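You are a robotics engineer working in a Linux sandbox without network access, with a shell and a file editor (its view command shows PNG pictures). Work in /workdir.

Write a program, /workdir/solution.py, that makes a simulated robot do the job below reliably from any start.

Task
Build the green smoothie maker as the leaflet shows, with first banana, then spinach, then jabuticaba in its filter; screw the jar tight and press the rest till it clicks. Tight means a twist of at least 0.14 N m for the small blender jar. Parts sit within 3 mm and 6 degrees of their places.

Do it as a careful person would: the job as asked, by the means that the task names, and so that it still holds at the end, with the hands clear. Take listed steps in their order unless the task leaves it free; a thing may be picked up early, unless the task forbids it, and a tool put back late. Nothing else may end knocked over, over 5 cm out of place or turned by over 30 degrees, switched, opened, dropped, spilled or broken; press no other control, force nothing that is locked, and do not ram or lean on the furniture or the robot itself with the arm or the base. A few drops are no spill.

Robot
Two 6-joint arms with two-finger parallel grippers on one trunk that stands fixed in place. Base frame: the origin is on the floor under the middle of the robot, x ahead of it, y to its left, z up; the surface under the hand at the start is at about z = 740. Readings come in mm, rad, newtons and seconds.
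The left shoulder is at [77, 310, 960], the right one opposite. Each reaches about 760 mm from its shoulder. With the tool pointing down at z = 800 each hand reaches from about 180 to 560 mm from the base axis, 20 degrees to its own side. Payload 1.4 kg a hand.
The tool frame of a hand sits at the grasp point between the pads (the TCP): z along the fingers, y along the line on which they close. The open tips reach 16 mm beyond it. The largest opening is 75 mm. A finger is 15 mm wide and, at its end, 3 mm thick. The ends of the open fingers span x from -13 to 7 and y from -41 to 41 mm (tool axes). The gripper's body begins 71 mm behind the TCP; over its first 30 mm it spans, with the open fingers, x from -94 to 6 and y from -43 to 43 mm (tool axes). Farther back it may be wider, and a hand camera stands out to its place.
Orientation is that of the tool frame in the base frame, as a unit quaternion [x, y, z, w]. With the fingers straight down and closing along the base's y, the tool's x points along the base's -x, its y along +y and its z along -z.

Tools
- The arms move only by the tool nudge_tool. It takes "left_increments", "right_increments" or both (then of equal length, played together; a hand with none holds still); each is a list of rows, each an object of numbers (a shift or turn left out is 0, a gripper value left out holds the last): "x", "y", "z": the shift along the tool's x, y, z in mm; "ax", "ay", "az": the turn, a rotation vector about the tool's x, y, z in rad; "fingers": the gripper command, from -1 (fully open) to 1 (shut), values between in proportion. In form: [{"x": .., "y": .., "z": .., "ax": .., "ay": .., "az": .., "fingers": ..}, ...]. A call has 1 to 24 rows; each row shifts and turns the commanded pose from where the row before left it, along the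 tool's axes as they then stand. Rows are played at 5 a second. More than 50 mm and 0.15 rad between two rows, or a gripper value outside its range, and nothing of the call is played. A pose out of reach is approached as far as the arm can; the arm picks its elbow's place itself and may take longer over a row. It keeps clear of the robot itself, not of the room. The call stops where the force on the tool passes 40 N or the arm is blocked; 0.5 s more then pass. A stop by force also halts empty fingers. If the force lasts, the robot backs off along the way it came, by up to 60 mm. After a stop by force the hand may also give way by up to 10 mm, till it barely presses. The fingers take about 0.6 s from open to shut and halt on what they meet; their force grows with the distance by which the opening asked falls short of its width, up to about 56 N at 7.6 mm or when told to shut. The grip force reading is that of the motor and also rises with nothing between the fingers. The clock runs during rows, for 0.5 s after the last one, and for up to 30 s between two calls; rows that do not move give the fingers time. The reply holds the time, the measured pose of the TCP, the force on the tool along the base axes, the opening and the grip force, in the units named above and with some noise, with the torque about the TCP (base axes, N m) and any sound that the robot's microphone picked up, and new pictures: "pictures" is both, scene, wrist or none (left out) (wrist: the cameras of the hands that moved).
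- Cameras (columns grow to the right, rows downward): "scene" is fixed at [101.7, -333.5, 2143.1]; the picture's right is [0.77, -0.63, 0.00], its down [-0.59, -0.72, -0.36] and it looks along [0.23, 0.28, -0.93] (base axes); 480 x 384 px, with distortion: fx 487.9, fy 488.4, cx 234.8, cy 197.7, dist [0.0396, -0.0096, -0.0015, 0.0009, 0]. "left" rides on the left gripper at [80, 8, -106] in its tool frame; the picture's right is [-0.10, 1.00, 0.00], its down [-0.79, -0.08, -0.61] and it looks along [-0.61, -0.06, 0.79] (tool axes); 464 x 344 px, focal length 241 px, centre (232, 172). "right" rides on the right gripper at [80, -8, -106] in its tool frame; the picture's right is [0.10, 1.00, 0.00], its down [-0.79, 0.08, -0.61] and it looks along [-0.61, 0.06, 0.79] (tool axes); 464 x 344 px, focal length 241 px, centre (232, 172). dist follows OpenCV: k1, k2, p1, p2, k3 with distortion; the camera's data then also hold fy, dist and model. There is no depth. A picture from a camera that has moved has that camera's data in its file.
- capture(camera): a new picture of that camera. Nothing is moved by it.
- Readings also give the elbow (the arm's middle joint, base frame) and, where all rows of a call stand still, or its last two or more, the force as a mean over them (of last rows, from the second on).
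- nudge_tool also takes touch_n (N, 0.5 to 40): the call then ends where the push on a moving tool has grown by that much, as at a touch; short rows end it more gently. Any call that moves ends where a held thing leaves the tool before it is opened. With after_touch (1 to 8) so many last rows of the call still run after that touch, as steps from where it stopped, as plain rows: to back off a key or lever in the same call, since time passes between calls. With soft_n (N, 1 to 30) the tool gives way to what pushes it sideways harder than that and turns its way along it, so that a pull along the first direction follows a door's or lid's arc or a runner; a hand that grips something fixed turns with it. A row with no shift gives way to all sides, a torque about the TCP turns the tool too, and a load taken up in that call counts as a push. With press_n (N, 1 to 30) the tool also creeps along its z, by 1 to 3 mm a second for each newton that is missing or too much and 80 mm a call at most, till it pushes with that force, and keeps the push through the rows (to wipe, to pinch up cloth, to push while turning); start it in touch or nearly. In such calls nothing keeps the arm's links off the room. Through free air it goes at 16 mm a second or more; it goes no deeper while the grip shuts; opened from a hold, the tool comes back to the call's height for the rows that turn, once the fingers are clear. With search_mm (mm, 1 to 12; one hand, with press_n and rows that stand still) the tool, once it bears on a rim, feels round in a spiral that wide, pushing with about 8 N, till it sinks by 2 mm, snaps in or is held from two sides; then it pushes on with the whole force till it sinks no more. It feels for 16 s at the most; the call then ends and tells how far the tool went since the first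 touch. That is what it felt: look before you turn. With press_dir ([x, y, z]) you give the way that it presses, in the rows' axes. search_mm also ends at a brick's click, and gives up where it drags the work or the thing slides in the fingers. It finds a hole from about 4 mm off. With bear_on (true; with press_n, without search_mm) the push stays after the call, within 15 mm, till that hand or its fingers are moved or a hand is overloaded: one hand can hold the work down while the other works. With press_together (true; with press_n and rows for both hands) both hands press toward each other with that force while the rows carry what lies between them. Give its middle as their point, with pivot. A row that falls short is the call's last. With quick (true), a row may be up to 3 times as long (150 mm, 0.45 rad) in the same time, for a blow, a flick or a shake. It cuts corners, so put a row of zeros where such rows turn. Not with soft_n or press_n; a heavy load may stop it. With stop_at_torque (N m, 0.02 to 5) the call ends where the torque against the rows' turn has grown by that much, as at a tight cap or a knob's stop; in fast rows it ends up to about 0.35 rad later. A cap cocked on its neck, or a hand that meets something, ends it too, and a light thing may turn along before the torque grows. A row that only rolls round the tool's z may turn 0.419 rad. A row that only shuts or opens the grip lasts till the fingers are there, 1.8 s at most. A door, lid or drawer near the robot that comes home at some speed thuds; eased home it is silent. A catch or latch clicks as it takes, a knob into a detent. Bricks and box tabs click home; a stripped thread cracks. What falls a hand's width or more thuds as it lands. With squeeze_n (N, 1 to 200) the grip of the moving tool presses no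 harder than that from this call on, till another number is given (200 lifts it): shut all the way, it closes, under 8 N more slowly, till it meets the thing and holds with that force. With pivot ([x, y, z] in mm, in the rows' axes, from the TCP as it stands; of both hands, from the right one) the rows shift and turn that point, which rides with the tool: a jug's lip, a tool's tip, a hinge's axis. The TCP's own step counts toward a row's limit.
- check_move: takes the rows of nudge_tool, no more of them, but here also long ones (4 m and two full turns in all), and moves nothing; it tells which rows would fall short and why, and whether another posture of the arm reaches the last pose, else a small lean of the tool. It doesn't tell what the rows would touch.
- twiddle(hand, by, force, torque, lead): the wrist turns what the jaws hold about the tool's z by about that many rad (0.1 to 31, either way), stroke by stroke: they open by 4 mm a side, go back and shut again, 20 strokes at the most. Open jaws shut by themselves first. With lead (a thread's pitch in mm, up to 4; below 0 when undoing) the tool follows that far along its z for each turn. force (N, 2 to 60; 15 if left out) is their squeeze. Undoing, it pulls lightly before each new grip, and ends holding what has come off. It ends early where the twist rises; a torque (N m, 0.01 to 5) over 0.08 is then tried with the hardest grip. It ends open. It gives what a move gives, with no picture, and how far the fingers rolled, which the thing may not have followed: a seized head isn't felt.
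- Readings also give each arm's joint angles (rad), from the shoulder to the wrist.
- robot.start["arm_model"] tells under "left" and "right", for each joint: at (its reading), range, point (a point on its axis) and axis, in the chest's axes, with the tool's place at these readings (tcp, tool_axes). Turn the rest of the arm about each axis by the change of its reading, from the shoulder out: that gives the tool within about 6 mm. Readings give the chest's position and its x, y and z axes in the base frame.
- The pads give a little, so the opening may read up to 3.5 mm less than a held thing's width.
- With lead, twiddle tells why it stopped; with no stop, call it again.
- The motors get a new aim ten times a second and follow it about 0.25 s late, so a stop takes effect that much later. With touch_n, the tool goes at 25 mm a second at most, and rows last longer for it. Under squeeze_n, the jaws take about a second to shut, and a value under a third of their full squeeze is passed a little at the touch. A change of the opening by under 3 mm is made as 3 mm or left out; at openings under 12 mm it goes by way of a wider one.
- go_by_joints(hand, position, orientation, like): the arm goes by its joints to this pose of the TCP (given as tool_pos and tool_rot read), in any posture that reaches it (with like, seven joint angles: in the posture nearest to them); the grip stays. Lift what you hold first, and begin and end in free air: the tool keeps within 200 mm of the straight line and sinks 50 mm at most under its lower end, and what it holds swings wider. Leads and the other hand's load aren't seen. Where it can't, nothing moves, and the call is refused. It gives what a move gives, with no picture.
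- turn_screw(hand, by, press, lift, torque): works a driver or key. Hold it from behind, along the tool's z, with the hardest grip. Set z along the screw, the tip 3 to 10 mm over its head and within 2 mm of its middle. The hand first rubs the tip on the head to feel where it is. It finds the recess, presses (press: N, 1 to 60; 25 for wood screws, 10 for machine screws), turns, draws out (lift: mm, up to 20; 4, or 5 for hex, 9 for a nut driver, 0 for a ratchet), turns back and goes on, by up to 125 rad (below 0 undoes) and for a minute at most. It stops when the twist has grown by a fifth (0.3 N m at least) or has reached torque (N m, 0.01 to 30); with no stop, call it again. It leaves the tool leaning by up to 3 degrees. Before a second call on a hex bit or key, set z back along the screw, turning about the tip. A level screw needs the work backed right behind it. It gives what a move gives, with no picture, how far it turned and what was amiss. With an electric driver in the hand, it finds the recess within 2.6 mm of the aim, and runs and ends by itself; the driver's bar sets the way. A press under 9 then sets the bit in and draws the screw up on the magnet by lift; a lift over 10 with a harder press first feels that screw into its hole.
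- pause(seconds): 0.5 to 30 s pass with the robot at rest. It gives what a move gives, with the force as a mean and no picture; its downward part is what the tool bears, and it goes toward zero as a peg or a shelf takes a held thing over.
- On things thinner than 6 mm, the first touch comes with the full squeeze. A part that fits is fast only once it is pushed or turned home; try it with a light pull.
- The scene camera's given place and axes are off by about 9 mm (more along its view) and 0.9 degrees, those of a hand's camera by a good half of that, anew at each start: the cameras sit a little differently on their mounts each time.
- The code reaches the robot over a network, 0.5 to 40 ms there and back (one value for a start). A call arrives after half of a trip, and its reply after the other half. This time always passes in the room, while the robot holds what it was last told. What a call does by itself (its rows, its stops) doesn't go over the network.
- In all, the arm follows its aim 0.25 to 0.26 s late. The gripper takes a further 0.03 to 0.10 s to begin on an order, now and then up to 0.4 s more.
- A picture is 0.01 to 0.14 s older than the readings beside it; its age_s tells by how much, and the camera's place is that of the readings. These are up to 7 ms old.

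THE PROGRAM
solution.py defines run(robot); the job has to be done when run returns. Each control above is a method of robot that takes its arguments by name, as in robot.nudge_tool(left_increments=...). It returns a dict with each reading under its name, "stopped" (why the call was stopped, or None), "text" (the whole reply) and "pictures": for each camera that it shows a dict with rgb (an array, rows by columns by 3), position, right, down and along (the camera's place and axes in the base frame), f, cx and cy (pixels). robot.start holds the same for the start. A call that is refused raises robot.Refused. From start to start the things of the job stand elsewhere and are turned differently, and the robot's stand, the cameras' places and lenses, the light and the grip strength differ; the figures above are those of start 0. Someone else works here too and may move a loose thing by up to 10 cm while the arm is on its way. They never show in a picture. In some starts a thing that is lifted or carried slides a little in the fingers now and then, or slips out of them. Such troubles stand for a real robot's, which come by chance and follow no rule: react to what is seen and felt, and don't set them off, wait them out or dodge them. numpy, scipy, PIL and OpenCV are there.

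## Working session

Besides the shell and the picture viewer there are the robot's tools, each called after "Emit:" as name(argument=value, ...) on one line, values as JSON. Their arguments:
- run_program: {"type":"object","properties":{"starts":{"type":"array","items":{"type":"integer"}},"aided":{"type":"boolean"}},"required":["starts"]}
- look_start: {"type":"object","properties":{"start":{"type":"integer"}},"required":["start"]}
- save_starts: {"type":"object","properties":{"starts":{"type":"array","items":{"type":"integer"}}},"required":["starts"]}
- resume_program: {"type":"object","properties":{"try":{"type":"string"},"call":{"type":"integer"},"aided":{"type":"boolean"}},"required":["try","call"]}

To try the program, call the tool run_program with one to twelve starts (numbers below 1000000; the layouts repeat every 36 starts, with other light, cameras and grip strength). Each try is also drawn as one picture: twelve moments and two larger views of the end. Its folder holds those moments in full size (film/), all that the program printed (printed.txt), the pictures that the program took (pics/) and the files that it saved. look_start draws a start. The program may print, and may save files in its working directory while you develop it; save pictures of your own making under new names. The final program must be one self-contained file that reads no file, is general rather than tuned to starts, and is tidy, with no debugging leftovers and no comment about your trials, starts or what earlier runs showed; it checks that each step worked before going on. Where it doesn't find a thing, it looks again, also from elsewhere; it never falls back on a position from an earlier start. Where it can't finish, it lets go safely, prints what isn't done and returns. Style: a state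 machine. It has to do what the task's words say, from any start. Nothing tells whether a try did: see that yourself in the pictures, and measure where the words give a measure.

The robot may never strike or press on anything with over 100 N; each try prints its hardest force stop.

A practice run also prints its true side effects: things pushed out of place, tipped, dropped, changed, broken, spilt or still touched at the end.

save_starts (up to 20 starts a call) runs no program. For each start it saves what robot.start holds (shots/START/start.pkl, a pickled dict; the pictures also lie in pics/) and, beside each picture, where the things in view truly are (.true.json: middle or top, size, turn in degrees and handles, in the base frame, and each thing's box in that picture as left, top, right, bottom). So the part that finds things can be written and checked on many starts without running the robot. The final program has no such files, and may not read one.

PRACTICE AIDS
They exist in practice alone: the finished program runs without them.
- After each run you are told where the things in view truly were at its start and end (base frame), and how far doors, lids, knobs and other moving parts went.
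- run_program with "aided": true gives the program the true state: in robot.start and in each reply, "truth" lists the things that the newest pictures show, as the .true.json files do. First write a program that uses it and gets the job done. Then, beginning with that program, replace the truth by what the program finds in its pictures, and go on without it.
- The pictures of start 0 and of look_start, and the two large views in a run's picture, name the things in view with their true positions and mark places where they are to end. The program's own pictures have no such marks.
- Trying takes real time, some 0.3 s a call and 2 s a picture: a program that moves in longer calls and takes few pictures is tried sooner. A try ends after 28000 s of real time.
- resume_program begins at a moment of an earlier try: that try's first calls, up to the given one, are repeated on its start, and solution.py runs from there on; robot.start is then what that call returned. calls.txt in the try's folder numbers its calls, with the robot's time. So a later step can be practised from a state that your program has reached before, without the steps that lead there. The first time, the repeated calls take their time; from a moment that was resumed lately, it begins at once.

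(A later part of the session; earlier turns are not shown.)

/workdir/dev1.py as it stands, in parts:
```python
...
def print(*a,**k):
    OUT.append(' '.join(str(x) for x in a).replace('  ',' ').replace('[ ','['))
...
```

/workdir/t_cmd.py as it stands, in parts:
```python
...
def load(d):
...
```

```bash
cd /workdir && cat src/a_geometry.py src/b_shapes.py; cat t_fruit.py | head -30
```

```text
"""Builds the smoothie maker of the leaflet, part by part, on its motor base.

All parts are round, so they are found and followed by fitting their known rims to the edges in
the hand cameras' pictures. The same fit tells how far each arm truly lies from its readings.
Lengths are in mm, in the base frame unless a name says otherwise.
"""
import re
from contextlib import suppress
from copy import copy
from dataclasses import dataclass
from enum import Enum, auto
from itertools import product

import cv2
import numpy as np
from scipy.linalg import block_diag
from scipy.spatial.transform import Rotation

UP = np.array([0.0, 0.0, 1.0])
SIDES = ("left", "right")
TABLE_Z = 740.0
BOARD_Z = 748.0
RIB_Z = 755.0
DECK_Z = 832.0


# ---------------------------------------------------------------- geometry

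def unit(v):
    return v / np.maximum(np.linalg.norm(v, axis=-1, keepdims=True), 1e-9)


def turn(rotvec):
    return cv2.Rodrigues(np.asarray(rotvec, float))[0]


def rotvec_of(rotation):
    return Rotation.from_matrix(rotation).as_rotvec()


def pose_of(rotation=np.eye(3), position=(0, 0, 0)):
    pose = np.eye(4)
    pose[:3, :3], pose[:3, 3] = rotation, position
    return pose


def inverse(pose):
    return pose_of(pose[:3, :3].T, -pose[:3, :3].T @ pose[:3, 3])


def carry(pose, points):
    return np.asarray(points, float) @ pose[:3, :3].T + pose[:3, 3]


def shifted(pose, shift):
    return pose_of(pose[:3, :3], pose[:3, 3] + shift)


def turned_about(point, rotvec):
    """The motion that turns everything by rotvec about the point."""
    rotation = turn(rotvec)
    return pose_of(rotation, point - rotation @ point)


def displaced(pose, change):
    """The pose shifted by the first three numbers and turned in place by the last three."""
    return pose_of(turn(change[3:]) @ pose[:3, :3], pose[:3, 3] + change[:3])


def change_between(start, end):
    return np.r_[end[:3, 3] - start[:3, 3], rotvec_of(end[:3, :3] @ start[:3, :3].T)]


def twist_at(point, axes=np.eye(3)):
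    """Maps a shift and a turn at the point, in these axes, to a twist about the origin."""
    return np.block([[axes, np.cross(point, axes.T).T], [np.zeros((3, 3)), axes]])


def heading(yaw):
    return np.array([np.cos(yaw), np.sin(yaw), 0.0])


def bearing(vector):
    return np.arctan2(vector[1], vector[0])


def wrapped(angle):
    return (angle + np.pi) % (2 * np.pi) - np.pi


def tilt_of(pose):
    """Degrees between a part's axis and the vertical."""
    return np.degrees(np.arccos(np.clip(pose[2, 2], -1, 1)))


def leaning(yaw, pitch):
    """Tool axes with the fingers swung from straight down by pitch (degrees) toward yaw (rad)."""
    return turn(yaw * UP) @ turn([0, -np.radians(pitch), 0]) @ np.diag([-1.0, 1.0, -1.0])


class Chain:
    """The kinematics of one arm."""
    JOINTS = [0, 1, 3, 4, 5, 6]
    LEVER = 200.0
    STRAIGHTEST = 0.55      # rad; an elbow that is bent less makes the arm swing

    def __init__(self, model, chest):
        self.home = np.array(model["at"])[self.JOINTS]
        self.limits = np.array(model["range"])[self.JOINTS]
        self.limits[2, 0] = self.STRAIGHTEST
        self.points = np.array(model["point"])[self.JOINTS] + chest
        self.axes = unit(np.array(model["axis"])[self.JOINTS])
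        axes = Rotation.from_matrix(np.array(model["tool_axes"]).T).as_matrix()
        self.tool = pose_of(axes, np.array(model["tcp"]) + chest)

    def forward(self, angles):
        """The tool's pose, and a point on each joint's axis and its direction."""
        pose, points, axes = np.eye(4), [], []
        for point, axis, change in zip(self.points, self.axes, angles - self.home):
            points.append(carry(pose, point))
            axes.append(pose[:3, :3] @ axis)
            pose = pose @ turned_about(point, axis * change)
        return pose @ self.tool, np.array(points), np.array(axes)

    def solve(self, goal, angles, offset):
        """The joint angles nearest to the goal, and by how much they miss it."""
        low, high = self.limits.T + offset
        for _ in range(60):
            pose, points, axes = self.forward(angles)
            miss = change_between(pose, goal) * np.repeat([1, self.LEVER], 3)
            if np.linalg.norm(miss) < 0.02:
                break
            slopes = np.hstack([np.cross(axes, pose[:3, 3] - points), self.LEVER * axes])
            step = np.linalg.solve(slopes @ slopes.T + 10 * np.eye(6), slopes @ miss)
            slopes[np.where(step < 0, angles <= low, angles >= high)] = 0
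            step = np.linalg.solve(slopes @ slopes.T + 10 * np.eye(6), slopes @ miss)
            if np.abs(step).max() < 1e-5:
                break
            angles = np.clip(angles + step * min(1, 0.3 / np.abs(step).max()), low, high)
        return angles, np.linalg.norm(miss)


# ---------------------------------------------------------------- the parts

class Shape:
    """A round part. Each of its profiles runs anticlockwise through corners (radius, height above the foot)."""

    def __init__(self, colour, rests_at, *profiles, housing=(), bulk=(), rubber=False):
        self.colour, self.rests_at, self.rubber = colour, rests_at, rubber
        corners = np.vstack(profiles).astype(float)
        self.radius, self.height = corners.max(0)
        self.pivot = min(self.radius, self.height / 2)      # the height on its axis by which it is lined up
        self.bulk = bulk or [(self.radius, self.height)]
        following = np.concatenate([np.roll(ring, -1) for ring in
                                    np.split(np.arange(len(corners)), np.cumsum([len(p) for p in profiles])[:-1])])
        sides = corners[following] - corners
        normals = unit(sides[:, ::-1] * (1, -1))
        earlier = normals[np.argsort(following)]
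        rims, walls = [], []
        for corner, side, before, after in zip(corners, sides, earlier, normals):
            if corner[0] > 0 and before[0] * after[1] > before[1] * after[0]:
                angles = np.linspace(0, 2 * np.pi, int(max(48, 1.7 * corner[0])), endpoint=False)
                rims += [(*corner, *before, *after, angle) for angle in angles]
            if after[0] > 0.1:
                count = int(np.clip(np.linalg.norm(side) / 2.5, 1, 30))
                walls += [(*(corner + side * (k + 0.5) / count), *after) for k in range(count)]
        rims, self.walls = np.array(rims), np.array(walls)
        self.rims, self.before, self.after = (spun(rims[:, k:k + 2], rims[:, 6]) for k in (0, 2, 4))
        core = np.abs(corners - 0.3 * (normals + earlier) * (corners[:, :1] > 0))
        self.own = np.c_[core, core[following]]
        self.skin = np.vstack([self.own[:0 if colour == "glass" else None]] + [(*a, *b) for a, b in zip(housing, housing[1:])])

    def edges(self, eye):
        """Points on the edges as seen from eye, the way across each edge, and whether that way leads outward."""
        faces = sum((((eye - self.rims) * normals).sum(1) > 0).astype(int) for normals in (self.before, self.after))
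        kept = (faces == 1) | (faces == 2) & ((self.before * self.after).sum(1) < 0.5)
        rims = self.rims[kept]
        across = unit(np.cross(np.cross(UP, rims), eye - rims))
        across *= np.sign((across * (self.before + self.after)[kept]).sum(1) + 1e-9)[:, None]
        radius, z, out, up = self.walls.T
        graze = (radius - up * (eye[2] - z) / out) / np.hypot(*eye[:2])
        walls, graze = np.tile(self.walls[abs(graze) < 1], (2, 1)), np.arccos(graze[abs(graze) < 1])
        angles = bearing(eye) + np.r_[graze, -graze]
        return (np.vstack([rims, spun(walls[:, :2], angles)]), np.vstack([across, spun(walls[:, 2:], angles)]),
                np.r_[faces[kept] == 1, np.ones(len(walls), bool)])


def spun(flat, angles):
    return np.c_[flat[:, 0] * np.cos(angles), flat[:, 0] * np.sin(angles), flat[:, 1]]


def ball(radius):
    angles = np.linspace(0, np.pi, 13)
    return np.round(radius * np.c_[np.sin(angles), 1 - np.cos(angles)], 3)


def rod(colour, radius, start, end):
    """A cylinder between two points (radius, height) beside a part's axis: its shape and its pose on the part."""
    out, up = np.subtract(end, start)
    length = np.hypot(out, up)
    return (Shape(colour, 0, [(0, 0), (radius, 0), (radius, length), (0, length)]),
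            pose_of(turn([0, np.arctan2(out, up), 0]), (start[0], 0, start[1])))


def hidden_by(faces, pose, points):
    """Which points, in a camera's frame, lie behind these cone faces of a part that stands at pose."""
    starts, eye = carry(inverse(pose), points), inverse(pose)[:3, 3]
    rays = eye - starts
    r0, z0, r1, z1 = faces.T[:, :, None]
    rise = z1 - z0 + 1e-3
    radius, growth = r0 + (r1 - r0) * (starts[:, 2] - z0) / rise, (r1 - r0) * rays[:, 2] / rise
    a = (rays[:, :2] ** 2).sum(1) - growth ** 2
    b = (rays[:, :2] * starts[:, :2]).sum(1) - radius * growth
    room = b ** 2 - a * ((starts[:, :2] ** 2).sum(1) - radius ** 2)
    cuts = (np.sqrt(np.abs(room)) * np.array([-1, 1])[:, None, None] - b) / (a + 1e-9)
    along = (starts[:, 2] + cuts * rays[:, 2] - z0) / rise
    return ((room > 0) & (cuts > 0) & (cuts < 1) & (along >= 0) & (along <= 1)).any((0, 1))


SHAPES = {
    "base": Shape("black", DECK_Z, [(50.4, 0.4), (54.6, 0), (54.5, 14), (53.2, 14), (50.4, 11)],
                  housing=[(66, -92), (66, -22), (57, -2), (0, -2)], bulk=[(55, 14), (82, -5)]),
    "clutch": Shape("orange", BOARD_Z, [(0, 0), (13, 0), (13, 11), (12.2, 17), (0, 17)]),
    "pad": Shape("blue", RIB_Z, [(18.6, 0), (49.9, 0), (49.9, 6), (18.6, 6)], rubber=True),
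    "collar": Shape("black", BOARD_Z, [(16.7, 0), (47.4, 0), (49.3, 2), (49.3, 42), (42.7, 42), (40.7, 40), (40.7, 16), (16.7, 16)]),
    "impeller": Shape("metal", BOARD_Z, [(0, 0), (39.7, 0), (39.7, 4), (7, 4), (7, 22), (0, 22)]),
    "gasket": Shape("red", RIB_Z, [(31.6, 0), (39, 0), (40.1, 1.2), (40.1, 4), (31.6, 4)], rubber=True),
    "jar": Shape("glass", BOARD_Z, [(0, 0), (35.5, 0), (39, 3.5), (38.5, 25), (51, 150), (0, 150)], bulk=[(51, 150), (90, 132)]),
    "filter": Shape("white", BOARD_Z, [(16, 0), (30.4, 0), (30.4, 16.7), (16, 16.7)],
                    [(16, 125), (21, 125), (21, 139), (18.5, 139), (16, 136.3)]),
    "banana": Shape("yellow", BOARD_Z, [(0, 0), (12, 0), (13.9, 2), (13.9, 38), (12, 40), (0, 40)]),
    "spinach": Shape("green", BOARD_Z + 2, ball(14.45)),
    "jabuticaba": Shape("purple", BOARD_Z + 2, ball(13.35)),
    "lid": Shape("black", BOARD_Z, [(17, 0), (43.7, 0), (47.8, 3.8), (47.8, 8), (52.7, 8), (52.7, 13), (23.9, 13), (23.9, 27), (18.2, 27), (17, 26)]),
    "cap": Shape("white", BOARD_Z, [(0, 0), (13.4, 0), (16.8, 1.7), (16.8, 12.2), (20.9, 12.2), (20.9, 26.3), (19.2, 28), (0, 28)]),
}

KNOB = [rod("bare", 12.7, (63, -45.5), (76, -45.5))]
HANDLE = [rod("white", 6.3, *ends) for ends in (((50, 134.5), (72, 133)), ((79, 124), (79, 82)), ((43, 63), (72, 75)))]
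import sys,pickle,glob,cv2,numpy as np
exec(open('core.py').read()+open('dev1.py').read())
import builtins; print=builtins.print; np.set_printoptions(precision=2)
for run in sorted(glob.glob('runs/%s_*'%sys.argv[1])):
    L=pickle.load(open(run+'/looks.pkl','rb')); rows=[]
    for i,l in enumerate(L):
        if l['side']!='left': continue
        job=unpack(l['job'])
        if job.todo and job.todo[0].name in FRUIT+('lid',) and job.base.found:
            arm=job.arms[0]; p=Picture(l['pic']); cam=inverse(arm.camera); vals=[]
            for z in (68,98,126):
                pts=carry(cam,carry(job.base.pose,z*UP)+np.array(list(product((-4,0,4),repeat=3))))
                vals.append(sample(p.logs,p.project(pts)[None])[0].mean(0))
            print(run[-6:],i,job.todo[0].name[:4],job.state.name[:4],*vals)
```

```bash
cd /workdir && ls runs/062_start*/ | head -30; ls -d runs/062*; grep -n "squeeze_n\": 3.5\|squeeze_n=3.5\|3\.5" runs/062_*/calls.txt | head -5; sed -n 1,60p dev1.py
```

```text
runs/062_start1441/:
calls.pkl
calls.txt
film
film.png
goes.pkl
log.txt
looks.pkl
marks.pkl
pics
printed.txt
solution.py

runs/062_start1442/:
calls.pkl
calls.txt
film
film.png
goes.pkl
log.txt
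looks.pkl
marks.pkl
pics
printed.txt
solution.py

runs/062_start1445/:
calls.pkl
calls.txt
film
runs/062_start1441
runs/062_start1442
runs/062_start1445
runs/062_start1451
runs/062_start1453
runs/062_start1455
runs/062_start1456
runs/062_start1457
runs/062_start1458
runs/062_start1459
runs/062_start1460
runs/062_start1461
runs/062_start1441/calls.txt:71:71 133.5 s nudge_tool
runs/062_start1441/calls.txt:603:603 973.5 s nudge_tool
runs/062_start1441/calls.txt:675:675 1083.5 s nudge_tool
runs/062_start1441/calls.txt:765:765 1213.5 s capture
runs/062_start1441/calls.txt:778:778 1233.5 s nudge_tool


# ================================================================ development harness
import pickle, base64, zlib, time, io, traceback
np.set_printoptions(precision=1, suppress=True, linewidth=200)
NAMES={'green motor base':'base','jar pad':'pad','impeller plate':'impeller','gasket':'gasket','filter tube':'filter','banana chunk':'banana','frozen spinach ball':'spinach','frozen jabuticaba':'jabuticaba','drive clutch':'clutch','jar collar':'collar','small blender jar':'jar','black jar lid':'lid','filler cap':'cap'}
GOES=[]; TRUTH={}; CALLS=[]; OUT=[]; LOOKS=[]; MARKS={}; DEV={}
def print(*a,**k):
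    OUT.append(' '.join(str(x) for x in a).replace('  ',' ').replace('[ ','['))
def note(s):
    OUT[-1]+=' '+s.replace('  ',' ').replace('[ ','[')
def true_foot(n):
    t=TRUTH[n]; p=np.array(t['centre'],float)-UP*(SHAPES[n].height/2 if n!='base' else -39); a=np.radians(t['yaw'])
    if n=='base': p+=4*heading(a+np.pi/2)
    if n=='jar': p-=19*heading(a)
    return p
class Spy:
    def __init__(s,robot):
        s.r=robot; s.start=robot.start; s.Refused=robot.Refused; s.n=0; s.t=0; s.note(robot.start)
    def note(s,o):
        s.t=o.get('t',s.t)
        for t in o.get('truth') or []:
            if t['name'] in NAMES:
                n=NAMES[t['name']]; old=true_foot(n) if n in TRUTH else None; TRUTH[n]=dict(t,call=s.n); job=DEV.get('job')
                if old is not None and job and not isinstance(job.parts[n].carrier,Limb) and job.parts[n].carrier is None and np.linalg.norm(true_foot(n)-old)>5:
                    print('!! TRUTH moved',n,old,'->',true_foot(n),'tilt',t['tilt'],'yaw',t['yaw'])
    def __getattr__(s,name):
        f=getattr(s.r,name)
        def call(**kw):
            o=f(**kw); s.n+=1; s.note(o); CALLS.append((s.n,name,kw,{k:v for k,v in o.items() if k not in ('pictures','truth','text')}))
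            if name=='capture': s.last=o['pictures'][kw['camera']]
            else:
                extra=[l for l in o['text'].split('\n') if l.strip() and not l.startswith(('left_','right_','t:','chest','left joints','right joints','stops so far','taken'))]
                opts={k:v for k,v in kw.items() if 'increments' not in k}
                if o['stopped'] or opts or extra:
                    side='left' if 'left_increments' in kw else 'right'
                    print('   #%d t%.0f'%(s.n,o['t']),side[0],opts or '','f',np.array(o[side+'_ft_force']),'w',o[side+'_grip_width'],'gf',o[side+'_gripper_force'],'|',' '.join(extra)[:300])
            return o
        return call
class Packer(pickle.Pickler):
    def persistent_id(s,o):
        if isinstance(o,Spy): return ('robot',)
        if isinstance(o,State): return ('state',o.name)
        if isinstance(o,Step): return ('step',o.name)
        if isinstance(o,Shape): return ('shape',next(n for n,v in SHAPES.items() if v is o))
        if isinstance(o,type) and globals().get(o.__name__) is o and o.__name__ in ('Job','Arm','Belief','Part','Chain'): return ('class',o.__name__)
    def reducer_override(s,o):
        if type(o).__name__ in ('Job','Arm','Belief','Part','Chain'): return (object.__new__,(type(o),),{k:(None if k=='picture' else v) for k,v in o.__dict__.items()})
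        return NotImplemented
def pack(job):
    f=io.BytesIO(); Packer(f).dump(job); return zlib.compress(f.getvalue())
def unpack(data,robot=None):
    u=pickle.Unpickler(io.BytesIO(zlib.decompress(data)))
    class U(pickle.Unpickler):
        def persistent_load(s,p): return {'robot':lambda:robot,'state':lambda:State[p[1]],'step':lambda:next(x for x in STEPS if x.name==p[1]),'shape':lambda:SHAPES[p[1]],'class':lambda:globals()[p[1]]}[p[0]]()
    job=U(io.BytesIO(zlib.decompress(data))).load()
    job.__dict__.setdefault('felt',np.zeros(3)); job.__dict__.setdefault('left_open',0); job.__dict__.setdefault('slipped',False); job.__dict__.setdefault('yaws_tried',[]); job.belief.__dict__.setdefault('sounds',[])
    for n,p in job.parts.items(): q=Part(n,p.slot); p.least_share,p.clear_share,p.least_tint=q.least_share,q.clear_share,q.least_tint
    for a in job.arms: a.offset,a.slope,a.play,a.seat,a.shift=np.split(a.errors,[6,12,18,24])
    for a in job.arms:
```

```bash
cd /workdir && cat src/c_vision.py
```

```text
# ---------------------------------------------------------------- pictures

# One finger's outline as its camera sees it: tool x, distance from the gripping face, tool z.
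FINGER = np.array([(-47.1, 1.4, -38), (-31.7, 0.8, -18), (-14.5, -0.2, 2), (-2.8, -0.3, 14.5), (6.9, 0, 15.2),
                   (7.5, 2.3, 15), (7.9, 4.7, 0), (7.9, 6.9, -12), (8.3, 10.5, -22), (8.4, 18, -40)])
FINGER_ROOT = np.array([(8, 28, -66), (8, -2, -66), (-70, -2, -66)])
PALM = np.array([(8, -70, -57), (8, 70, -57), (8, 70, -100), (8, -70, -100)])
BODY = np.array(list(product((8, -80), (-45, 45), (-66, -170))))

# Weights on log(red / green), log(blue / green) and log(brightness): a clear border of the colour is a step of 1.
HUES = {"black": (0, 0, -2.5), "blue": (-2, 2, 0), "red": (2.5, 0, 0), "orange": (2, -2, 0), "yellow": (-5, -7, 0),
        "green": (-3, -2, -0.5), "purple": (2.5, 2.5, -0.5), "white": (-7, 7, 0), "glass": (-9, 9, 0), "bare": (2.5, 0, 0)}

# The ranges of the same three values within each colour, the first two counted from the grey of the gripper.
TINTS = {"black": ((-0.35, 0.15), (-0.25, 0.25), (0, 4.45)), "blue": ((-0.8, -0.2), (0.25, 0.9), (0, 6)),
         "red": ((0.6, 1.3), (-0.35, 0.25), (0, 6)), "orange": ((0.3, 0.7), (-1.1, -0.4), (0, 6)),
         "yellow": ((-0.08, 0.22), (-0.6, -0.22), (4.2, 6)), "green": ((-0.5, -0.13), (-0.8, -0.3), (0, 4.6)),
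         "purple": ((0.13, 0.45), (0, 0.35), (0, 4.5)), "white": ((-0.2, 0.12), (-0.17, 0.25), (4.3, 6)),
         "metal": ((-0.2, 0.12), (-0.17, 0.25), (4.2, 6)), "glass": ((-0.15, 0.1), (-0.22, 0.1), (4.5, 6))}


def sample(image, spots):
    spots = spots.astype(np.float32)
    return cv2.remap(image, spots[..., 0], spots[..., 1], cv2.INTER_LINEAR, borderMode=cv2.BORDER_REPLICATE)


def blurred(image, width):
    return cv2.GaussianBlur(image, (0, 0), width)


def gradient(image):
    return [cv2.Sobel(image, cv2.CV_32F, 1 - k, k) / 8 for k in (0, 1)]


def peak_offsets(steps, strength, score):
    """Per row, where the strength peaks at the best-scored step, between the steps."""
    rows, best = np.arange(len(score)), score[:, 1:-1].argmax(1) + 1
    before, at, after = (strength[rows, best + k] for k in (-1, 0, 1))
    between = np.clip(0.5 * (before - after) / np.minimum(before - 2 * at + after, -1e-6), -0.5, 0.5)
    return steps[best] + between * (steps[1] - steps[0]), best


class Picture:
    """A hand camera's picture, prepared for finding edges. Points are given in the camera's frame."""

    def __init__(self, data):
        self.focal, self.centre = data["f"], np.array([data["cx"], data["cy"]])
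        axes = Rotation.from_matrix(np.array([data["right"], data["down"], data["along"]]).T).as_matrix()
        self.given_pose = pose_of(axes, data["position"])
        self.rgb = blurred(data["rgb"].astype(np.float32), 0.6)
        self.rgb *= 120 / np.percentile(self.rgb[:200].mean(2), 70)
        logs = np.log(blurred(self.rgb, 0.7) + 8)
        self.logs = np.dstack([logs[..., 0] - logs[..., 1], logs[..., 2] - logs[..., 1], logs.max(2)])
        self.covered = np.zeros(self.rgb.shape[:2], bool)
        self.fields = {}

    def project(self, points):
        return points[..., :2] / np.maximum(points[..., 2:], 1) * self.focal + self.centre

    def normals(self, points, across):
        """The ways across the edges, in the picture."""
        rays = unit(points)
        return unit((across - rays * (across * rays).sum(1, keepdims=True))[:, :2])

    def slopes(self, points, normals, about=0):
        """How each point's picture moves along its normal with a shift, and with a turn about a point."""
        push = np.c_[normals, -(normals * points[:, :2]).sum(1) / points[:, 2]] * self.focal / points[:, 2:]
        return np.c_[push, np.cross(points - about, push)]

    def shows(self, spots):
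        """Which spots lie in the picture and beside the gripper."""
        height, width = self.covered.shape
        column, row = np.clip(spots[..., 0], 0, width - 1), np.clip(spots[..., 1], 0, height - 1)
        inside = (column > 2) & (column < width - 3) & (row > 2) & (row < height - 3)
        return inside & ~self.covered[row.astype(int), column.astype(int)]

    def cover_gripper(self, pose, opening, body):
        """Leaves out what a gripper at this pose before the camera hides."""
        mask = np.zeros(self.covered.shape, np.uint8)
        pieces = [body]
        for sign in (1, -1):
            for piece in (FINGER[1:8], np.vstack([FINGER[[0, 1, 7, 8, 9]], FINGER_ROOT])):
                pieces.append((piece + (0, opening / 2, 0)) * (1, sign, 1))
        for piece in pieces:
            corners = carry(pose, piece)
            if corners[:, 2].min() > 15:
                cv2.fillConvexPoly(mask, cv2.convexHull(self.project(corners).round().astype(np.int32)), 1)
        self.covered |= cv2.dilate(mask, np.ones((7, 7), np.uint8)) > 0

    def hue(self, colour):
        return self.logs @ np.float32(HUES[colour])

    def tinted(self, points, colour):
        """The share of the points that have about this colour, among those that the picture shows."""
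        spots = self.project(points)
        grey = np.median(self.logs[-22:, 180:290], (0, 1)) * (1, 1, 0)
        values, (low, high) = sample(self.logs, spots[None])[0] - grey, np.transpose(TINTS[colour])
        shown = self.shows(spots)
        return ((values > low - 0.04) & (values < high + 0.04)).all(1)[shown].sum() / max(shown.sum(), 1)

    def darkening(self, earlier, points):
        """By what share the blue light from these points has dropped since an earlier picture from the same place."""
        drop = np.log((earlier.rgb[..., 2] + 8) / (self.rgb[..., 2] + 8))
        return sample(drop, self.project(points)[None]).mean() - np.median(drop[:200])

    def field(self, colour):
        """Per pixel, the way out of the colour; without a colour, the way across any edge, at twice its angle."""
        if colour not in self.fields:
            if colour:
                field = -3.2 * np.dstack(gradient(blurred(self.hue(colour), 0.7)))
            else:
                right, down = gradient(np.sqrt(self.rgb + 4))
                field = np.dstack([(right ** 2 - down ** 2).sum(2), 2 * (right * down).sum(2)]) / 0.15
            field = field / np.sqrt(0.25 + (field ** 2).sum(2, keepdims=True))
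            self.fields[colour] = blurred(field * ~self.covered[..., None], 0.9)
        return self.fields[colour]

    def match(self, spots, normals, outward, colour):
        """How well edges with these normals lie at each set of spots, from 0 to about 1."""
        doubled = np.c_[normals[:, 0] ** 2 - normals[:, 1] ** 2, 2 * normals[:, 0] * normals[:, 1]]
        shown = self.shows(spots)
        total = 0.5 * ((sample(self.field(None), spots) * doubled).sum(2) * shown).sum(1)
        if outward.any():
            along = (sample(self.field(colour), spots[:, outward]) * normals[outward]).sum(2)
            total += (along * shown[:, outward]).sum(1)
        weights = 0.5 + outward
        return total / (0.7 * shown @ weights + 0.3 * weights.sum())

    def nearest_edges(self, spots, normals, outward, colour, reach):
        """How far along its normal from each spot an edge lies, and how clear that edge is (0 to 1)."""
        steps = np.arange(-reach - 0.5, reach + 0.6, 0.5)
        beside = np.c_[-normals[:, 1], normals[:, 0]][:, None]

        def step_in(image, span):
            return sum(sign * sample(image, spots[:, None] + k * beside + normals[:, None] * (steps[:, None] - sign * span))
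                       for k in (-1, 0, 1) for sign in (1, -1)) / 3

        strength = np.linalg.norm(step_in(self.rgb, 0.6), axis=-1) / 12
        level = sample(self.rgb, spots[:, None] + normals[:, None] * steps[:, None]).mean(2)
        clear = np.clip((strength * np.sqrt(120 / (level + 10)) - 0.25) / 0.6, 0, 1)
        score = np.tanh(strength / 1.5)
        if outward.any():
            fall = step_in(self.hue(colour), 2.5 if colour == "glass" else 1.5)[outward]
            if colour == "glass":
                strength[outward], clear[outward], score[outward] = fall, 1, 1
            least = 0.6 if colour == "white" else 0
            clear[outward] *= np.clip((fall - 0.15) / 0.35, least, 1)
            score[outward] *= np.maximum(np.tanh(fall), least)
        clear *= (strength >= np.roll(strength, 1, 1)) & (strength > np.roll(strength, -1, 1))
        offsets, best = peak_offsets(steps, strength, score * (clear > 0) * np.exp(-0.5 * (steps / (0.7 * reach)) ** 2))
        return offsets, clear[np.arange(len(best)), best]


def fit_mount(pictures, mount, opening):
    """Where the camera truly sits on the tool, from the open fingers' outlines."""
    share = (np.arange(7)[:, None, None] + 0.5) / 7
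    along = np.tile(np.diff(FINGER, axis=0), (7, 1))
    points = (FINGER[:-1] + share * np.diff(FINGER, axis=0)).reshape(-1, 3) + (0, opening / 2, 0)
    points = carry(inverse(mount), np.vstack([points, points * (1, -1, 1)]))
    along = np.vstack([along, -along * (1, -1, 1)]) @ mount[:3, :3]
    lens, light = pictures[0], np.mean([np.sqrt(p.rgb.mean(2) + 4) for p in pictures], 0)
    normals = lens.normals(points, np.cross(along, points))
    shifts = np.array(list(product(np.arange(-15, 15.1, 1.5), repeat=3)))
    spots = lens.project(points + shifts[:, None])
    steps = sample(light, spots + 2 * normals) - sample(light, spots - 2 * normals)
    error = np.r_[shifts[np.minimum(steps, 2.5).sum(1).argmax()], 0, 0, 0]
    prior = np.diag(1 / np.r_[[4.0] * 3, [0.008] * 3] ** 2)
    for reach in (4, 3, 3, 2, 2, 1.5):
        moved = carry(pose_of(turn(error[3:]), error[:3]), points)
        normals, steps = lens.normals(moved, np.cross(along, moved)), np.arange(-reach - 0.5, reach + 0.6, 0.5)
        line = lens.project(moved)[:, None] + normals[:, None] * steps[:, None]
        strength = sample(light, line + 0.5 * normals[:, None]) - sample(light, line - 0.5 * normals[:, None])
        offsets, _ = peak_offsets(steps, strength, strength)
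        weights = (strength.max(1) > 0.25) / (1 + (4 * offsets / reach) ** 2)
        slopes = lens.slopes(moved, normals)
        weighted = slopes.T * weights / 0.5
        error += np.linalg.solve(weighted @ slopes + prior, weighted @ offsets - prior @ error)
    return mount @ inverse(pose_of(turn(error[3:]), error[:3]))
```

```bash
cd /workdir && cat src/d_belief.py
```

```text
# ---------------------------------------------------------------- where things are

LIMB_ERRORS = 27
ERRORS = LIMB_ERRORS * len(SIDES) + 6 * len(SHAPES)
SIZE_ERROR = 0.15
EDGE_ERROR = 0.0015     # rad

# The share of a part's edges that has to fit where it is expected, the same anywhere else, and the share that has its colour.
SHARES = (0.36, 0.52, 0.4)
PALE_SHARES = {"glass": (0.24, 0.32, 0.4), "white": (0.28, 0.45, 0.4), "metal": (0.33, 0.5, 0.4), "yellow": (0.28, 0.39, 0.8)}
SHADED_SHARES = (0.28, 0.52, 0.4)       # for the base, which lies in the shadow of what is held over it


def spread(flat, up=None, tilt=0.0):
    """Standard deviations of a pose: sideways, upward, and of its tilt in degrees."""
    return np.r_[flat, flat, flat if up is None else up, np.radians([tilt, tilt, tilt])]


class Part:
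    """A part, placed in the frame of what carries it: the room (None), the base or a hand."""

    def __init__(self, name, slot):
        self.name, self.shape, self.slot = name, SHAPES[name], slot
        self.carrier, self.local = None, None
        shares = PALE_SHARES.get(self.shape.colour, SHADED_SHARES if name == "base" else SHARES)
        self.least_share, self.clear_share, self.least_tint = shares
        self.pale = self.shape.colour in PALE_SHARES

    @property
    def found(self):
        return self.local is not None

    @property
    def frame(self):
        return self.carrier.pose if self.carrier else np.eye(4)

    @property
    def pose(self):
        return self.frame @ self.local

    @property
    def foot(self):
        return self.pose[:3, 3]

    @property
    def yaw(self):
        """The bearing of its x axis, on which the jar has its handle."""
        return bearing(self.pose[:3, 0])

    @yaw.setter
    def yaw(self, yaw):
        self.local = self.local @ pose_of(turn((yaw - self.yaw) * UP))

    @property
    def axes(self):
        """Ahead, left and up along its own axis, in its carrier's frame."""
        up = self.local[:3, 2]
        ahead = unit(np.cross((0, 1, 0), up))
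        return np.c_[ahead, np.cross(up, ahead), up]

    @property
    def held(self):
        return isinstance(self.carrier, Limb)

    @property
    def size_error(self):
        """The outline of glass is vague, and rubber gives in a grip."""
        if self.shape.rubber and self.held:
            return 2.0
        return 1.0 if self.shape.colour == "glass" else SIZE_ERROR

    def motion(self):
        """The twist that each of the estimate's errors gives this part."""
        motion = self.carrier.motion() if self.carrier else np.zeros((6, ERRORS))
        motion[:, self.slot] = twist_at(self.foot, self.frame[:3, :3])
        return motion

    def correct(self, change):
        if self.found:
            self.local = displaced(self.local, change)


class Limb:
    """An arm's readings and their errors: each joint's offset, slope and play, the tool's seat and the arm's shift."""
    OFFSET = np.radians([1, 1, 1, 3.5, 3.5, 3.5])
    SLOPE = np.full(6, 0.01)
    PLAY = np.radians([0.05, 0.04, 0.04, 0.08, 0.06, 0.06])
    BACKLASH = np.array([0.0019, 0, 0, 0, 0, 0])
    TIP_ERROR = 4.0

    def __init__(self, side, start, slot):
        self.side, self.slot = side, slot
        self.chain = Chain(start["arm_model"][side], np.array(start["chest position"]))
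        self.errors = np.zeros(LIMB_ERRORS)
        self.offset, self.slope, self.play, self.seat, self.shift = np.split(self.errors, [6, 12, 18, 24])
        self.angles = self.chain.home
        self.read(start)
        self.mount = inverse(self.reading) @ Picture(start["pictures"][side]).given_pose

    def read(self, reply):
        self.reading = pose_of(Rotation.from_quat(reply[self.side + "_tool_rot"]).as_matrix(),
                               reply[self.side + "_tool_pos"])
        self.motors = np.array(reply[self.side + "_joint angles"])[Chain.JOINTS]
        self.angles = np.clip(self.angles, self.motors - self.BACKLASH, self.motors + self.BACKLASH)
        self.opening = reply[self.side + "_grip_width"]
        self.force = np.array(reply[self.side + "_ft_force"])
        self.torque = np.array(reply[self.side + "_wrist_torque"])

    def error(self, angles):
        return self.offset + self.play + self.slope * (angles - self.chain.home)

    @property
    def tool(self):
        """The true tool in the frame of the chain's last link."""
        return inverse(self.chain.forward(self.motors)[0]) @ self.reading @ displaced(np.eye(4), self.seat)

    @property
    def pose(self):
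        return shifted(self.chain.forward(self.angles + self.error(self.angles))[0] @ self.tool, self.shift)

    @property
    def camera(self):
        return self.pose @ self.mount

    def motion(self):
        pose, points, axes = self.chain.forward(self.angles + self.error(self.angles))
        joints = np.c_[np.cross(points + self.shift, axes), axes].T
        motion = np.zeros((6, ERRORS))
        motion[:, self.slot] = np.c_[joints, joints * (self.angles - self.chain.home), joints,
                                     twist_at(pose[:3, 3] + self.shift, pose[:3, :3]), np.eye(6, 3)]
        return motion

    def correct(self, change):
        self.errors += change

    def first_doubt(self):
        """The errors are large, but together they leave the tool's position about right."""
        tip = np.linalg.solve(twist_at(self.pose[:3, 3]), self.motion()[:, self.slot])[:3] / self.TIP_ERROR
        deviations = np.r_[self.OFFSET, self.SLOPE, self.PLAY, spread(1.2, tilt=0.3), 30, 30, 30]
        return np.linalg.inv(np.diag(deviations ** -2.0) + tip.T @ tip)


def visible_edges(shape, pose, others=()):
    """The edges that the other shapes do not hide, with the shape at this pose before the camera."""
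    points, across, outward = shape.edges(inverse(pose)[:3, 3])
    points, across = carry(pose, points), across @ pose[:3, :3].T
    free = points[:, 2] > 40
    for other, place in [*others, (shape, pose)]:
        free &= ~hidden_by(other.skin, place, points)
        if other.colour == shape.colour:
            outward &= ~hidden_by(other.own, place, 2 * (points + 1.5 * across))
    return points[free], across[free], outward[free] & (shape.colour in HUES)


@dataclass
class Sighting:
    """A part fitted to a picture: the change to its pose before the camera, and the share of its edges that fit."""
    change: np.ndarray
    information: np.ndarray
    share: float = 0.0


class Belief:
    """The parts' poses and the arms' errors, with their joint uncertainty (a Kalman filter)."""

    def __init__(self, limbs):
        self.limbs = limbs
        first = LIMB_ERRORS * len(limbs)
        self.parts = {name: Part(name, slice(first + 6 * i, first + 6 * i + 6)) for i, name in enumerate(SHAPES)}
        self.doubt = block_diag(*(limb.first_doubt() for limb in limbs), np.zeros((ERRORS - first, ERRORS - first)))
        self.sounds = []        # of catches, since the last part was done: they snap shut and pop open

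    def put(self, part, pose, deviations, carrier=None):
        """Starts the part's estimate anew, at a pose in its carrier's frame."""
        part.carrier, part.local = carrier, pose
        self.doubt[part.slot], self.doubt[:, part.slot] = 0, 0
        self.loosen(part, deviations)

    def loosen(self, part, deviations):
        """Allows for the part having shifted along its axes, and tipped about its foot or about the fingers."""
        up = part.local[:3, 2]
        twist = twist_at(-up * (part.local[:3, 3] @ up) * part.held, part.axes)
        self.doubt[part.slot, part.slot] += twist @ np.diag(np.square(deviations)) @ twist.T

    def note_move(self, limb, turned):
        """A joint's play is taken up anew whenever it turns."""
        kept = np.exp(-np.abs(turned) / 0.01)
        offset, play = (np.arange(6) + limb.slot.start + k for k in (0, 12))
        limb.play *= kept
        self.doubt[play] *= kept[:, None]
        self.doubt[:, play] *= kept
        self.doubt[play, play] += (1 - kept ** 2) * limb.PLAY ** 2
        self.doubt[offset, offset] += (0.003 * turned) ** 2

    def before(self, view, part):
        """The part's pose before the camera, how it depends on the errors, and the doubt about it."""
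        camera = view.camera
        pose = inverse(camera) @ part.pose
        slopes = np.linalg.solve(twist_at(part.foot, camera[:3, :3]), part.motion() - view.motion())
        lever = pose[:3, 2] * part.shape.height / 2
        middle, noise = pose[:3, 3] + lever, np.diag(spread(0.2, tilt=0.5) ** 2)
        size_error = np.hypot(part.size_error, EDGE_ERROR * np.linalg.norm(middle))
        noise[:3, :3] += np.outer(middle, middle) * (size_error / part.shape.radius) ** 2
        doubt = slopes @ self.doubt @ slopes.T + twist_at(lever) @ noise @ twist_at(lever).T
        return pose, slopes, doubt

    def neighbours(self, view, part):
        """The shapes and poses, before the camera, of the parts that lie about the same way."""
        to_camera = inverse(view.camera)
        way = unit(carry(to_camera @ part.pose, part.shape.height / 2 * UP))
        others = [(other.shape, to_camera @ other.pose) for other in self.parts.values() if other.found and other is not part]
        return [(shape, pose) for shape, pose in others
                if np.linalg.norm(np.cross(carry(pose, shape.height / 2 * UP), way)) < 170]

    def shown_share(self, view, part):
        """How much of the part's outline the picture should show."""
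        pose = inverse(view.camera) @ part.pose
        if pose[2, 3] < 0 or np.linalg.norm(pose[:3, 3]) > 600:
            return 0.0
        points = visible_edges(part.shape, pose, self.neighbours(view, part))[0]
        return view.picture.shows(view.picture.project(points)).sum() / max(len(visible_edges(part.shape, pose)[0]), 1)

    def rough_fits(self, picture, shape, pose, doubt, others):
        """The changes, among those that the doubt allows, that best lay the edges on the colour's and on any."""
        points, across, outward = (a[::2] for a in visible_edges(shape, pose, others))
        if len(points) < 8:
            return []
        normals = picture.normals(points, across)
        root = np.linalg.cholesky(doubt)
        moves = picture.slopes(points, normals, pose[:3, 3]) @ root
        sizes, ways = np.linalg.eigh(moves.T @ moves / len(points))
        counts, pitch = np.full(6, ERRORS), 1.3
        while np.prod(2.0 * counts + 1) > 20000:
            counts, pitch = (3.2 * np.sqrt(np.abs(sizes)) / pitch + 0.3).astype(int), pitch * 1.1
        grid = np.stack(np.meshgrid(*[np.arange(-n, n + 1) * 3.2 / (n + 0.5) for n in counts]), -1).reshape(-1, 6)
        grid = grid[(grid ** 2).sum(1) < 3.6 ** 2]
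        changes = (grid @ (root @ ways).T).astype(np.float32)
        levers = np.cross(np.eye(3)[:, None], points - pose[:3, 3]).astype(np.float32)
        moved = points.astype(np.float32) + changes[:, None, :3] + np.tensordot(changes[:, 3:], levers, 1)
        spots, found = picture.project(moved), set()
        for coloured in (outward, np.zeros_like(outward)):
            scores = picture.match(spots, normals, coloured, shape.colour)
            best = (scores - 0.004 * (grid ** 2).sum(1)).argmax()
            if scores[best] > 0.1:
                found.add(best)
        return [changes[best].astype(float) for best in found]

    def fit(self, view, part, beside=1000.0):
        """Fits the part to the picture, near where it is believed to be and at most about so far beside that."""
        pose, _, doubt = self.before(view, part)
        picture, others, prior, ray = view.picture, self.neighbours(view, part), np.linalg.inv(doubt), unit(pose[:3, 3])
        narrowed = np.linalg.inv(prior + np.pad(np.eye(3) - np.outer(ray, ray), (0, 3)) * (3 / beside) ** 2)
        sightings = [self.fine_fit(picture, part.shape, pose, prior, others, change)
                     for change in self.rough_fits(picture, part.shape, pose, narrowed, others)]
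        return max(sightings, key=lambda sighting: sighting.share, default=Sighting(np.zeros(6), np.zeros((6, 6))))

    def fine_fit(self, picture, shape, pose, prior, others, change):
        information = np.zeros((6, 6))
        for reach in (4, 3, 3, 2, 2, 1.5):
            place = displaced(pose, change)
            points, across, outward = visible_edges(shape, place, others)
            seen = picture.shows(picture.project(points))
            if seen.sum() < 20:
                return Sighting(change, information)
            points, across, outward = points[seen], across[seen], outward[seen]
            normals = picture.normals(points, across)
            offsets, clear = picture.nearest_edges(picture.project(points), normals, outward, shape.colour, reach)
            worth = np.where(outward, 1, 0.4)
            weights = worth * clear / (1 + (offsets / (0.25 * reach + 0.3)) ** 2) ** 2
            slopes = picture.slopes(points, normals, place[:3, 3])
            information = 2 * slopes.T * weights @ slopes
            change = change + np.linalg.solve(information + prior, 2 * slopes.T * weights @ offsets - prior @ change)
        return Sighting(change, information, weights.sum() / worth.sum())

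    def accept(self, view, part, sighting):
        """Corrects all estimates by a sighting."""
        pose, slopes, doubt = self.before(view, part)
        gain = self.doubt @ slopes.T @ np.linalg.inv(doubt)
        goal, miss = displaced(pose, slopes @ gain @ sighting.change), sighting.change
        for _ in range(3):
            for thing in [*self.limbs, *self.parts.values()]:
                thing.correct(gain[thing.slot] @ miss)
            miss = change_between(inverse(view.camera) @ part.pose, goal)
        self.doubt -= gain @ (doubt - np.linalg.inv(np.linalg.inv(doubt) + sighting.information)) @ gain.T
        self.doubt = (self.doubt + self.doubt.T) / 2

    def sight(self, view, part, leeway=3.0, margin=0.0):
        """Tells whether the part is seen, and then corrects the estimates. It may have moved by about the leeway."""
        if not part.found or self.shown_share(view, part) < 0.2:
            return False
        sighting, doubt = self.fit(view, part), self.doubt.copy()
        if leeway:
            self.loosen(part, spread(leeway, tilt=leeway if part.carrier else 0.3))
            farther = self.fit(view, part)
            if farther.share > max(sighting.share + 0.1, part.clear_share):
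                sighting = farther
            else:
                self.doubt = doubt
        seen = sighting.share > part.least_share + margin
        if seen:
            self.accept(view, part, sighting)
        return seen

    def likely_places(self, view, shape):
        """The few places on the table at which the picture looks most like the shape."""
        picture, to_camera, finds = view.picture, inverse(view.camera), []
        shifts = np.array([(x, y, 0) for x, y in product(np.arange(-24, 25, 2), repeat=2)])
        for x, y in product(range(200, 710, 50), range(-550, 560, 50)):
            pose = to_camera @ pose_of(position=(x, y, shape.rests_at))
            if np.linalg.norm(pose[:3, 3]) < 560 and picture.shows(picture.project(carry(pose, shape.height / 2 * UP))):
                points, across, outward = (a[::2] for a in visible_edges(shape, pose))
                if len(points) > 8:
                    spots = picture.project(points + (shifts @ pose[:3, :3].T)[:, None])
                    scores = picture.match(spots, picture.normals(points, across), outward, shape.colour)
                    finds.append((scores.max(), shifts[scores.argmax()] + (x, y, shape.rests_at)))
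        return [place for score, place in sorted(finds, key=lambda find: -find[0])[:4] if score > 0.15]

    def evidence(self, view, part):
        """How much the picture speaks for the part lying about where it was put; below 0 it speaks against."""
        if self.shown_share(view, part) < 0.45:
            return 0.0
        sighting = self.fit(view, part, beside=15)
        pose = displaced(inverse(view.camera) @ part.pose, sighting.change)
        points, across, _ = visible_edges(part.shape, pose, self.neighbours(view, part))
        tinted = view.picture.tinted(points - 2.5 * across, part.shape.colour) if sighting.share else 0
        shown = view.picture.shows(view.picture.project(points)).sum() / max(len(visible_edges(part.shape, pose)[0]), 1)
        return sighting.share * min(1, tinted / part.least_tint, shown / 0.6) - part.least_share

    def search(self, views, part, height_doubt):
        """Seeks the part all over the table. Tells whether it was found; if not, its estimate stays."""
        before, finds = (part.carrier, part.local, self.doubt.copy()), []
        others = [other for other in self.parts.values() if other.found and not other.carrier and other is not part]
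        for place in [place for view in views for place in self.likely_places(view, part.shape)]:
            if (all(np.linalg.norm((other.foot - place)[:2]) > 0.7 * (other.shape.radius + part.shape.radius) for other in others)
                    and all(np.linalg.norm(tried - place) > 8 for _, tried in finds)):
                self.put(part, pose_of(position=place), spread(100, height_doubt, 0.3))
                finds.append(([self.evidence(view, part) for view in views], place))
        votes, place = max(finds, key=lambda find: sum(find[0]), default=([], None))
        if sum(votes) < part.clear_share - part.least_share:
            part.carrier, part.local, self.doubt = before
            return False
        self.put(part, pose_of(position=place), spread(100, height_doubt, 0.3))
        for vote, view in sorted(zip(votes, views), key=lambda pair: -pair[0]):
            if vote > 0:
                self.accept(view, part, self.fit(view, part, beside=15))
        return True

    def find_bearing(self, views, part, rods, near=0.0, within=np.pi):
        """The bearing at which the pictures show these rods on the part."""
        bearings = near + np.arange(-within, within, 0.03)
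        scores, shifts = np.zeros(len(bearings)), np.array(list(product((-1, 0, 1), repeat=2)))[:, None]
        for view in views:
            picture, pose = view.picture, inverse(view.camera) @ pose_of(position=part.foot)
            others = self.neighbours(view, part) + [(part.shape, pose)]
            for (i, angle), (shape, place) in product(enumerate(bearings), rods):
                points, across, outward = visible_edges(shape, pose @ pose_of(turn(angle * UP)) @ place, others)
                if len(points) > 8:
                    spots, normals = picture.project(points) + shifts, picture.normals(points, across)
                    scores[i] += picture.match(spots, normals, outward, shape.colour).max()
        return bearings[np.convolve(scores, (1, 2, 1), "same").argmax()]
```

```bash
cd /workdir && cat > t_gf.py <<'E'
import pickle,glob,sys,numpy as np
for run in sorted(glob.glob('runs/061_*')+glob.glob('runs/062_*')):
    C=pickle.load(open(run+'/calls.pkl','rb')); out=[]
    for i,(n,name,kw,o) in enumerate(C):
        if kw.get('squeeze_n')==3.5:
            side='left' if 'left_increments' in kw else 'right'
            seq=[]
            for n2,name2,kw2,o2 in C[i:]:
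                if name2=='capture': continue
                rows=kw2.get(side+'_increments') or []
                if n2>n and any('fingers' in r for r in rows): break
                seq.append((o2[side+'_grip_width'],o2[side+'_gripper_force']))
            s=np.array(seq); out.append('%s w %.1f..%.1f f %.1f/%.1f/%.1f'%(side[0],s[0,0],s[:,0].min(),s[0,1],np.median(s[:,1]),s[:,1].max()))
    print(run[-9:],' | '.join(out))
E
python3 t_gf.py; grep -il "dent\|squash" runs/*/printed.txt runs/*/log.txt 2>/dev/null | head
```

```text
_start720 r w 26.7..26.7 f 6.5/6.8/7.4 | r w 27.6..27.6 f 4.5/4.9/5.2 | r w 25.4..25.4 f 6.6/6.5/7.3
_start723 r w 26.9..26.9 f 6.0/6.2/6.7 | r w 27.5..27.5 f 6.0/6.2/6.7 | r w 25.6..25.6 f 5.4/5.8/6.2
_start724 r w 26.7..26.7 f 6.7/6.5/7.1 | r w 27.5..27.5 f 6.5/6.5/6.7 | r w 25.4..25.4 f 6.5/6.5/7.2
_start726 r w 26.9..26.9 f 6.3/6.8/7.2 | r w 27.5..27.5 f 6.2/6.5/6.9 | r w 25.5..25.5 f 6.5/6.6/7.2
_start727 r w 26.9..26.5 f 7.6/6.5/7.6 | r w 27.7..27.7 f 5.6/5.5/6.0 | r w 25.4..25.4 f 6.1/7.1/7.4
_start728 r w 26.8..26.8 f 7.4/6.3/7.4 | r w 27.7..27.7 f 4.4/4.5/5.2 | r w 25.7..25.7 f 4.3/4.1/4.8
_start729 r w 27.0..27.0 f 5.4/5.0/5.6 | r w 27.5..27.5 f 7.3/7.4/7.7 | r w 25.6..25.6 f 5.9/5.7/6.5
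_start730 r w 26.6..26.6 f 6.2/6.2/6.3 | r w 27.5..27.5 f 5.7/6.1/6.5 | r w 25.6..25.6 f 5.8/6.3/6.7
_start732 r w 26.5..26.5 f 6.6/6.4/6.7 | r w 27.7..27.7 f 6.1/6.1/6.6 | r w 25.4..25.4 f 5.6/6.1/6.7
_start734 r w 26.5..26.5 f 6.6/6.5/7.6 | r w 27.5..27.5 f 5.7/6.4/7.3 | r w 25.5..25.5 f 6.9/6.6/6.9
_start751 r w 27.0..27.0 f 3.9/3.6/4.3 | r w 27.3..27.3 f 7.1/6.9/7.4 | r w 25.5..25.5 f 6.5/6.0/6.5
_start754 r w 26.9..26.9 f 6.2/6.2/6.7 | r w 27.6..27.6 f 3.9/4.3/4.8 | r w 25.9..25.9 f 3.5/3.8/4.1
start1441 r w 26.6..26.6 f 7.1/7.0/7.2 | r w 27.4..27.4 f 7.4/7.0/7.5 | r w 25.5..25.5 f 6.9/6.9/7.3
start1442 r w 27.3..27.0 f 4.9/4.5/5.3 | r w 27.6..27.6 f 6.8/6.8/7.4 | r w 25.5..25.5 f 6.5/6.1/6.8
start1445 r w 26.9..26.9 f 5.9/5.8/6.4 | r w 27.5..27.5 f 8.0/7.8/8.0 | r w 25.6..25.6 f 6.7/6.8/7.4
start1451 r w 26.9..26.9 f 7.6/7.2/7.9 | r w 27.4..27.4 f 6.9/6.8/7.5 | r w 25.5..25.5 f 6.8/7.0/7.6
start1453 r w 26.7..26.7 f 6.4/6.8/7.1 | r w 27.7..27.7 f 5.1/4.7/5.2 | r w 25.4..25.4 f 6.9/6.6/7.2
start1455 r w 26.9..26.9 f 4.9/5.2/5.9 | r w 27.4..27.4 f 7.8/7.6/7.8 | r w 25.4..25.4 f 6.1/6.4/7.0
start1456 r w 26.8..26.8 f 6.9/7.0/7.4 | r w 27.6..27.6 f 5.0/5.2/5.6 | r w 25.5..25.5 f 6.9/6.9/7.3
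start1457 r w 26.9..26.9 f 5.5/5.9/6.5 | r w 28.2..28.2 f 4.0/3.0/4.0 | r w 25.6..25.6 f 6.9/7.0/7.5
start1458 r w 26.6..26.6 f 6.1/6.3/6.6 | r w 27.5..27.5 f 6.1/6.4/6.7 | r w 25.6..25.6 f 5.9/5.4/5.9
start1459 r w 26.6..26.6 f 7.0/7.1/7.6 | r w 27.8..27.8 f 6.7/6.7/7.6 | r w 25.5..25.5 f 5.6/5.8/6.7
start1460 r w 27.0..27.0 f 6.6/6.3/6.8 | r w 27.7..27.7 f 4.4/4.4/5.0 | r w 25.6..25.6 f 6.2/6.1/6.7
start1461 r w 26.8..26.8 f 5.9/5.9/6.6 | r w 27.3..27.3 f 7.2/7.5/8.0 | r w 25.5..25.5 f 6.0/6.2/7.0
```

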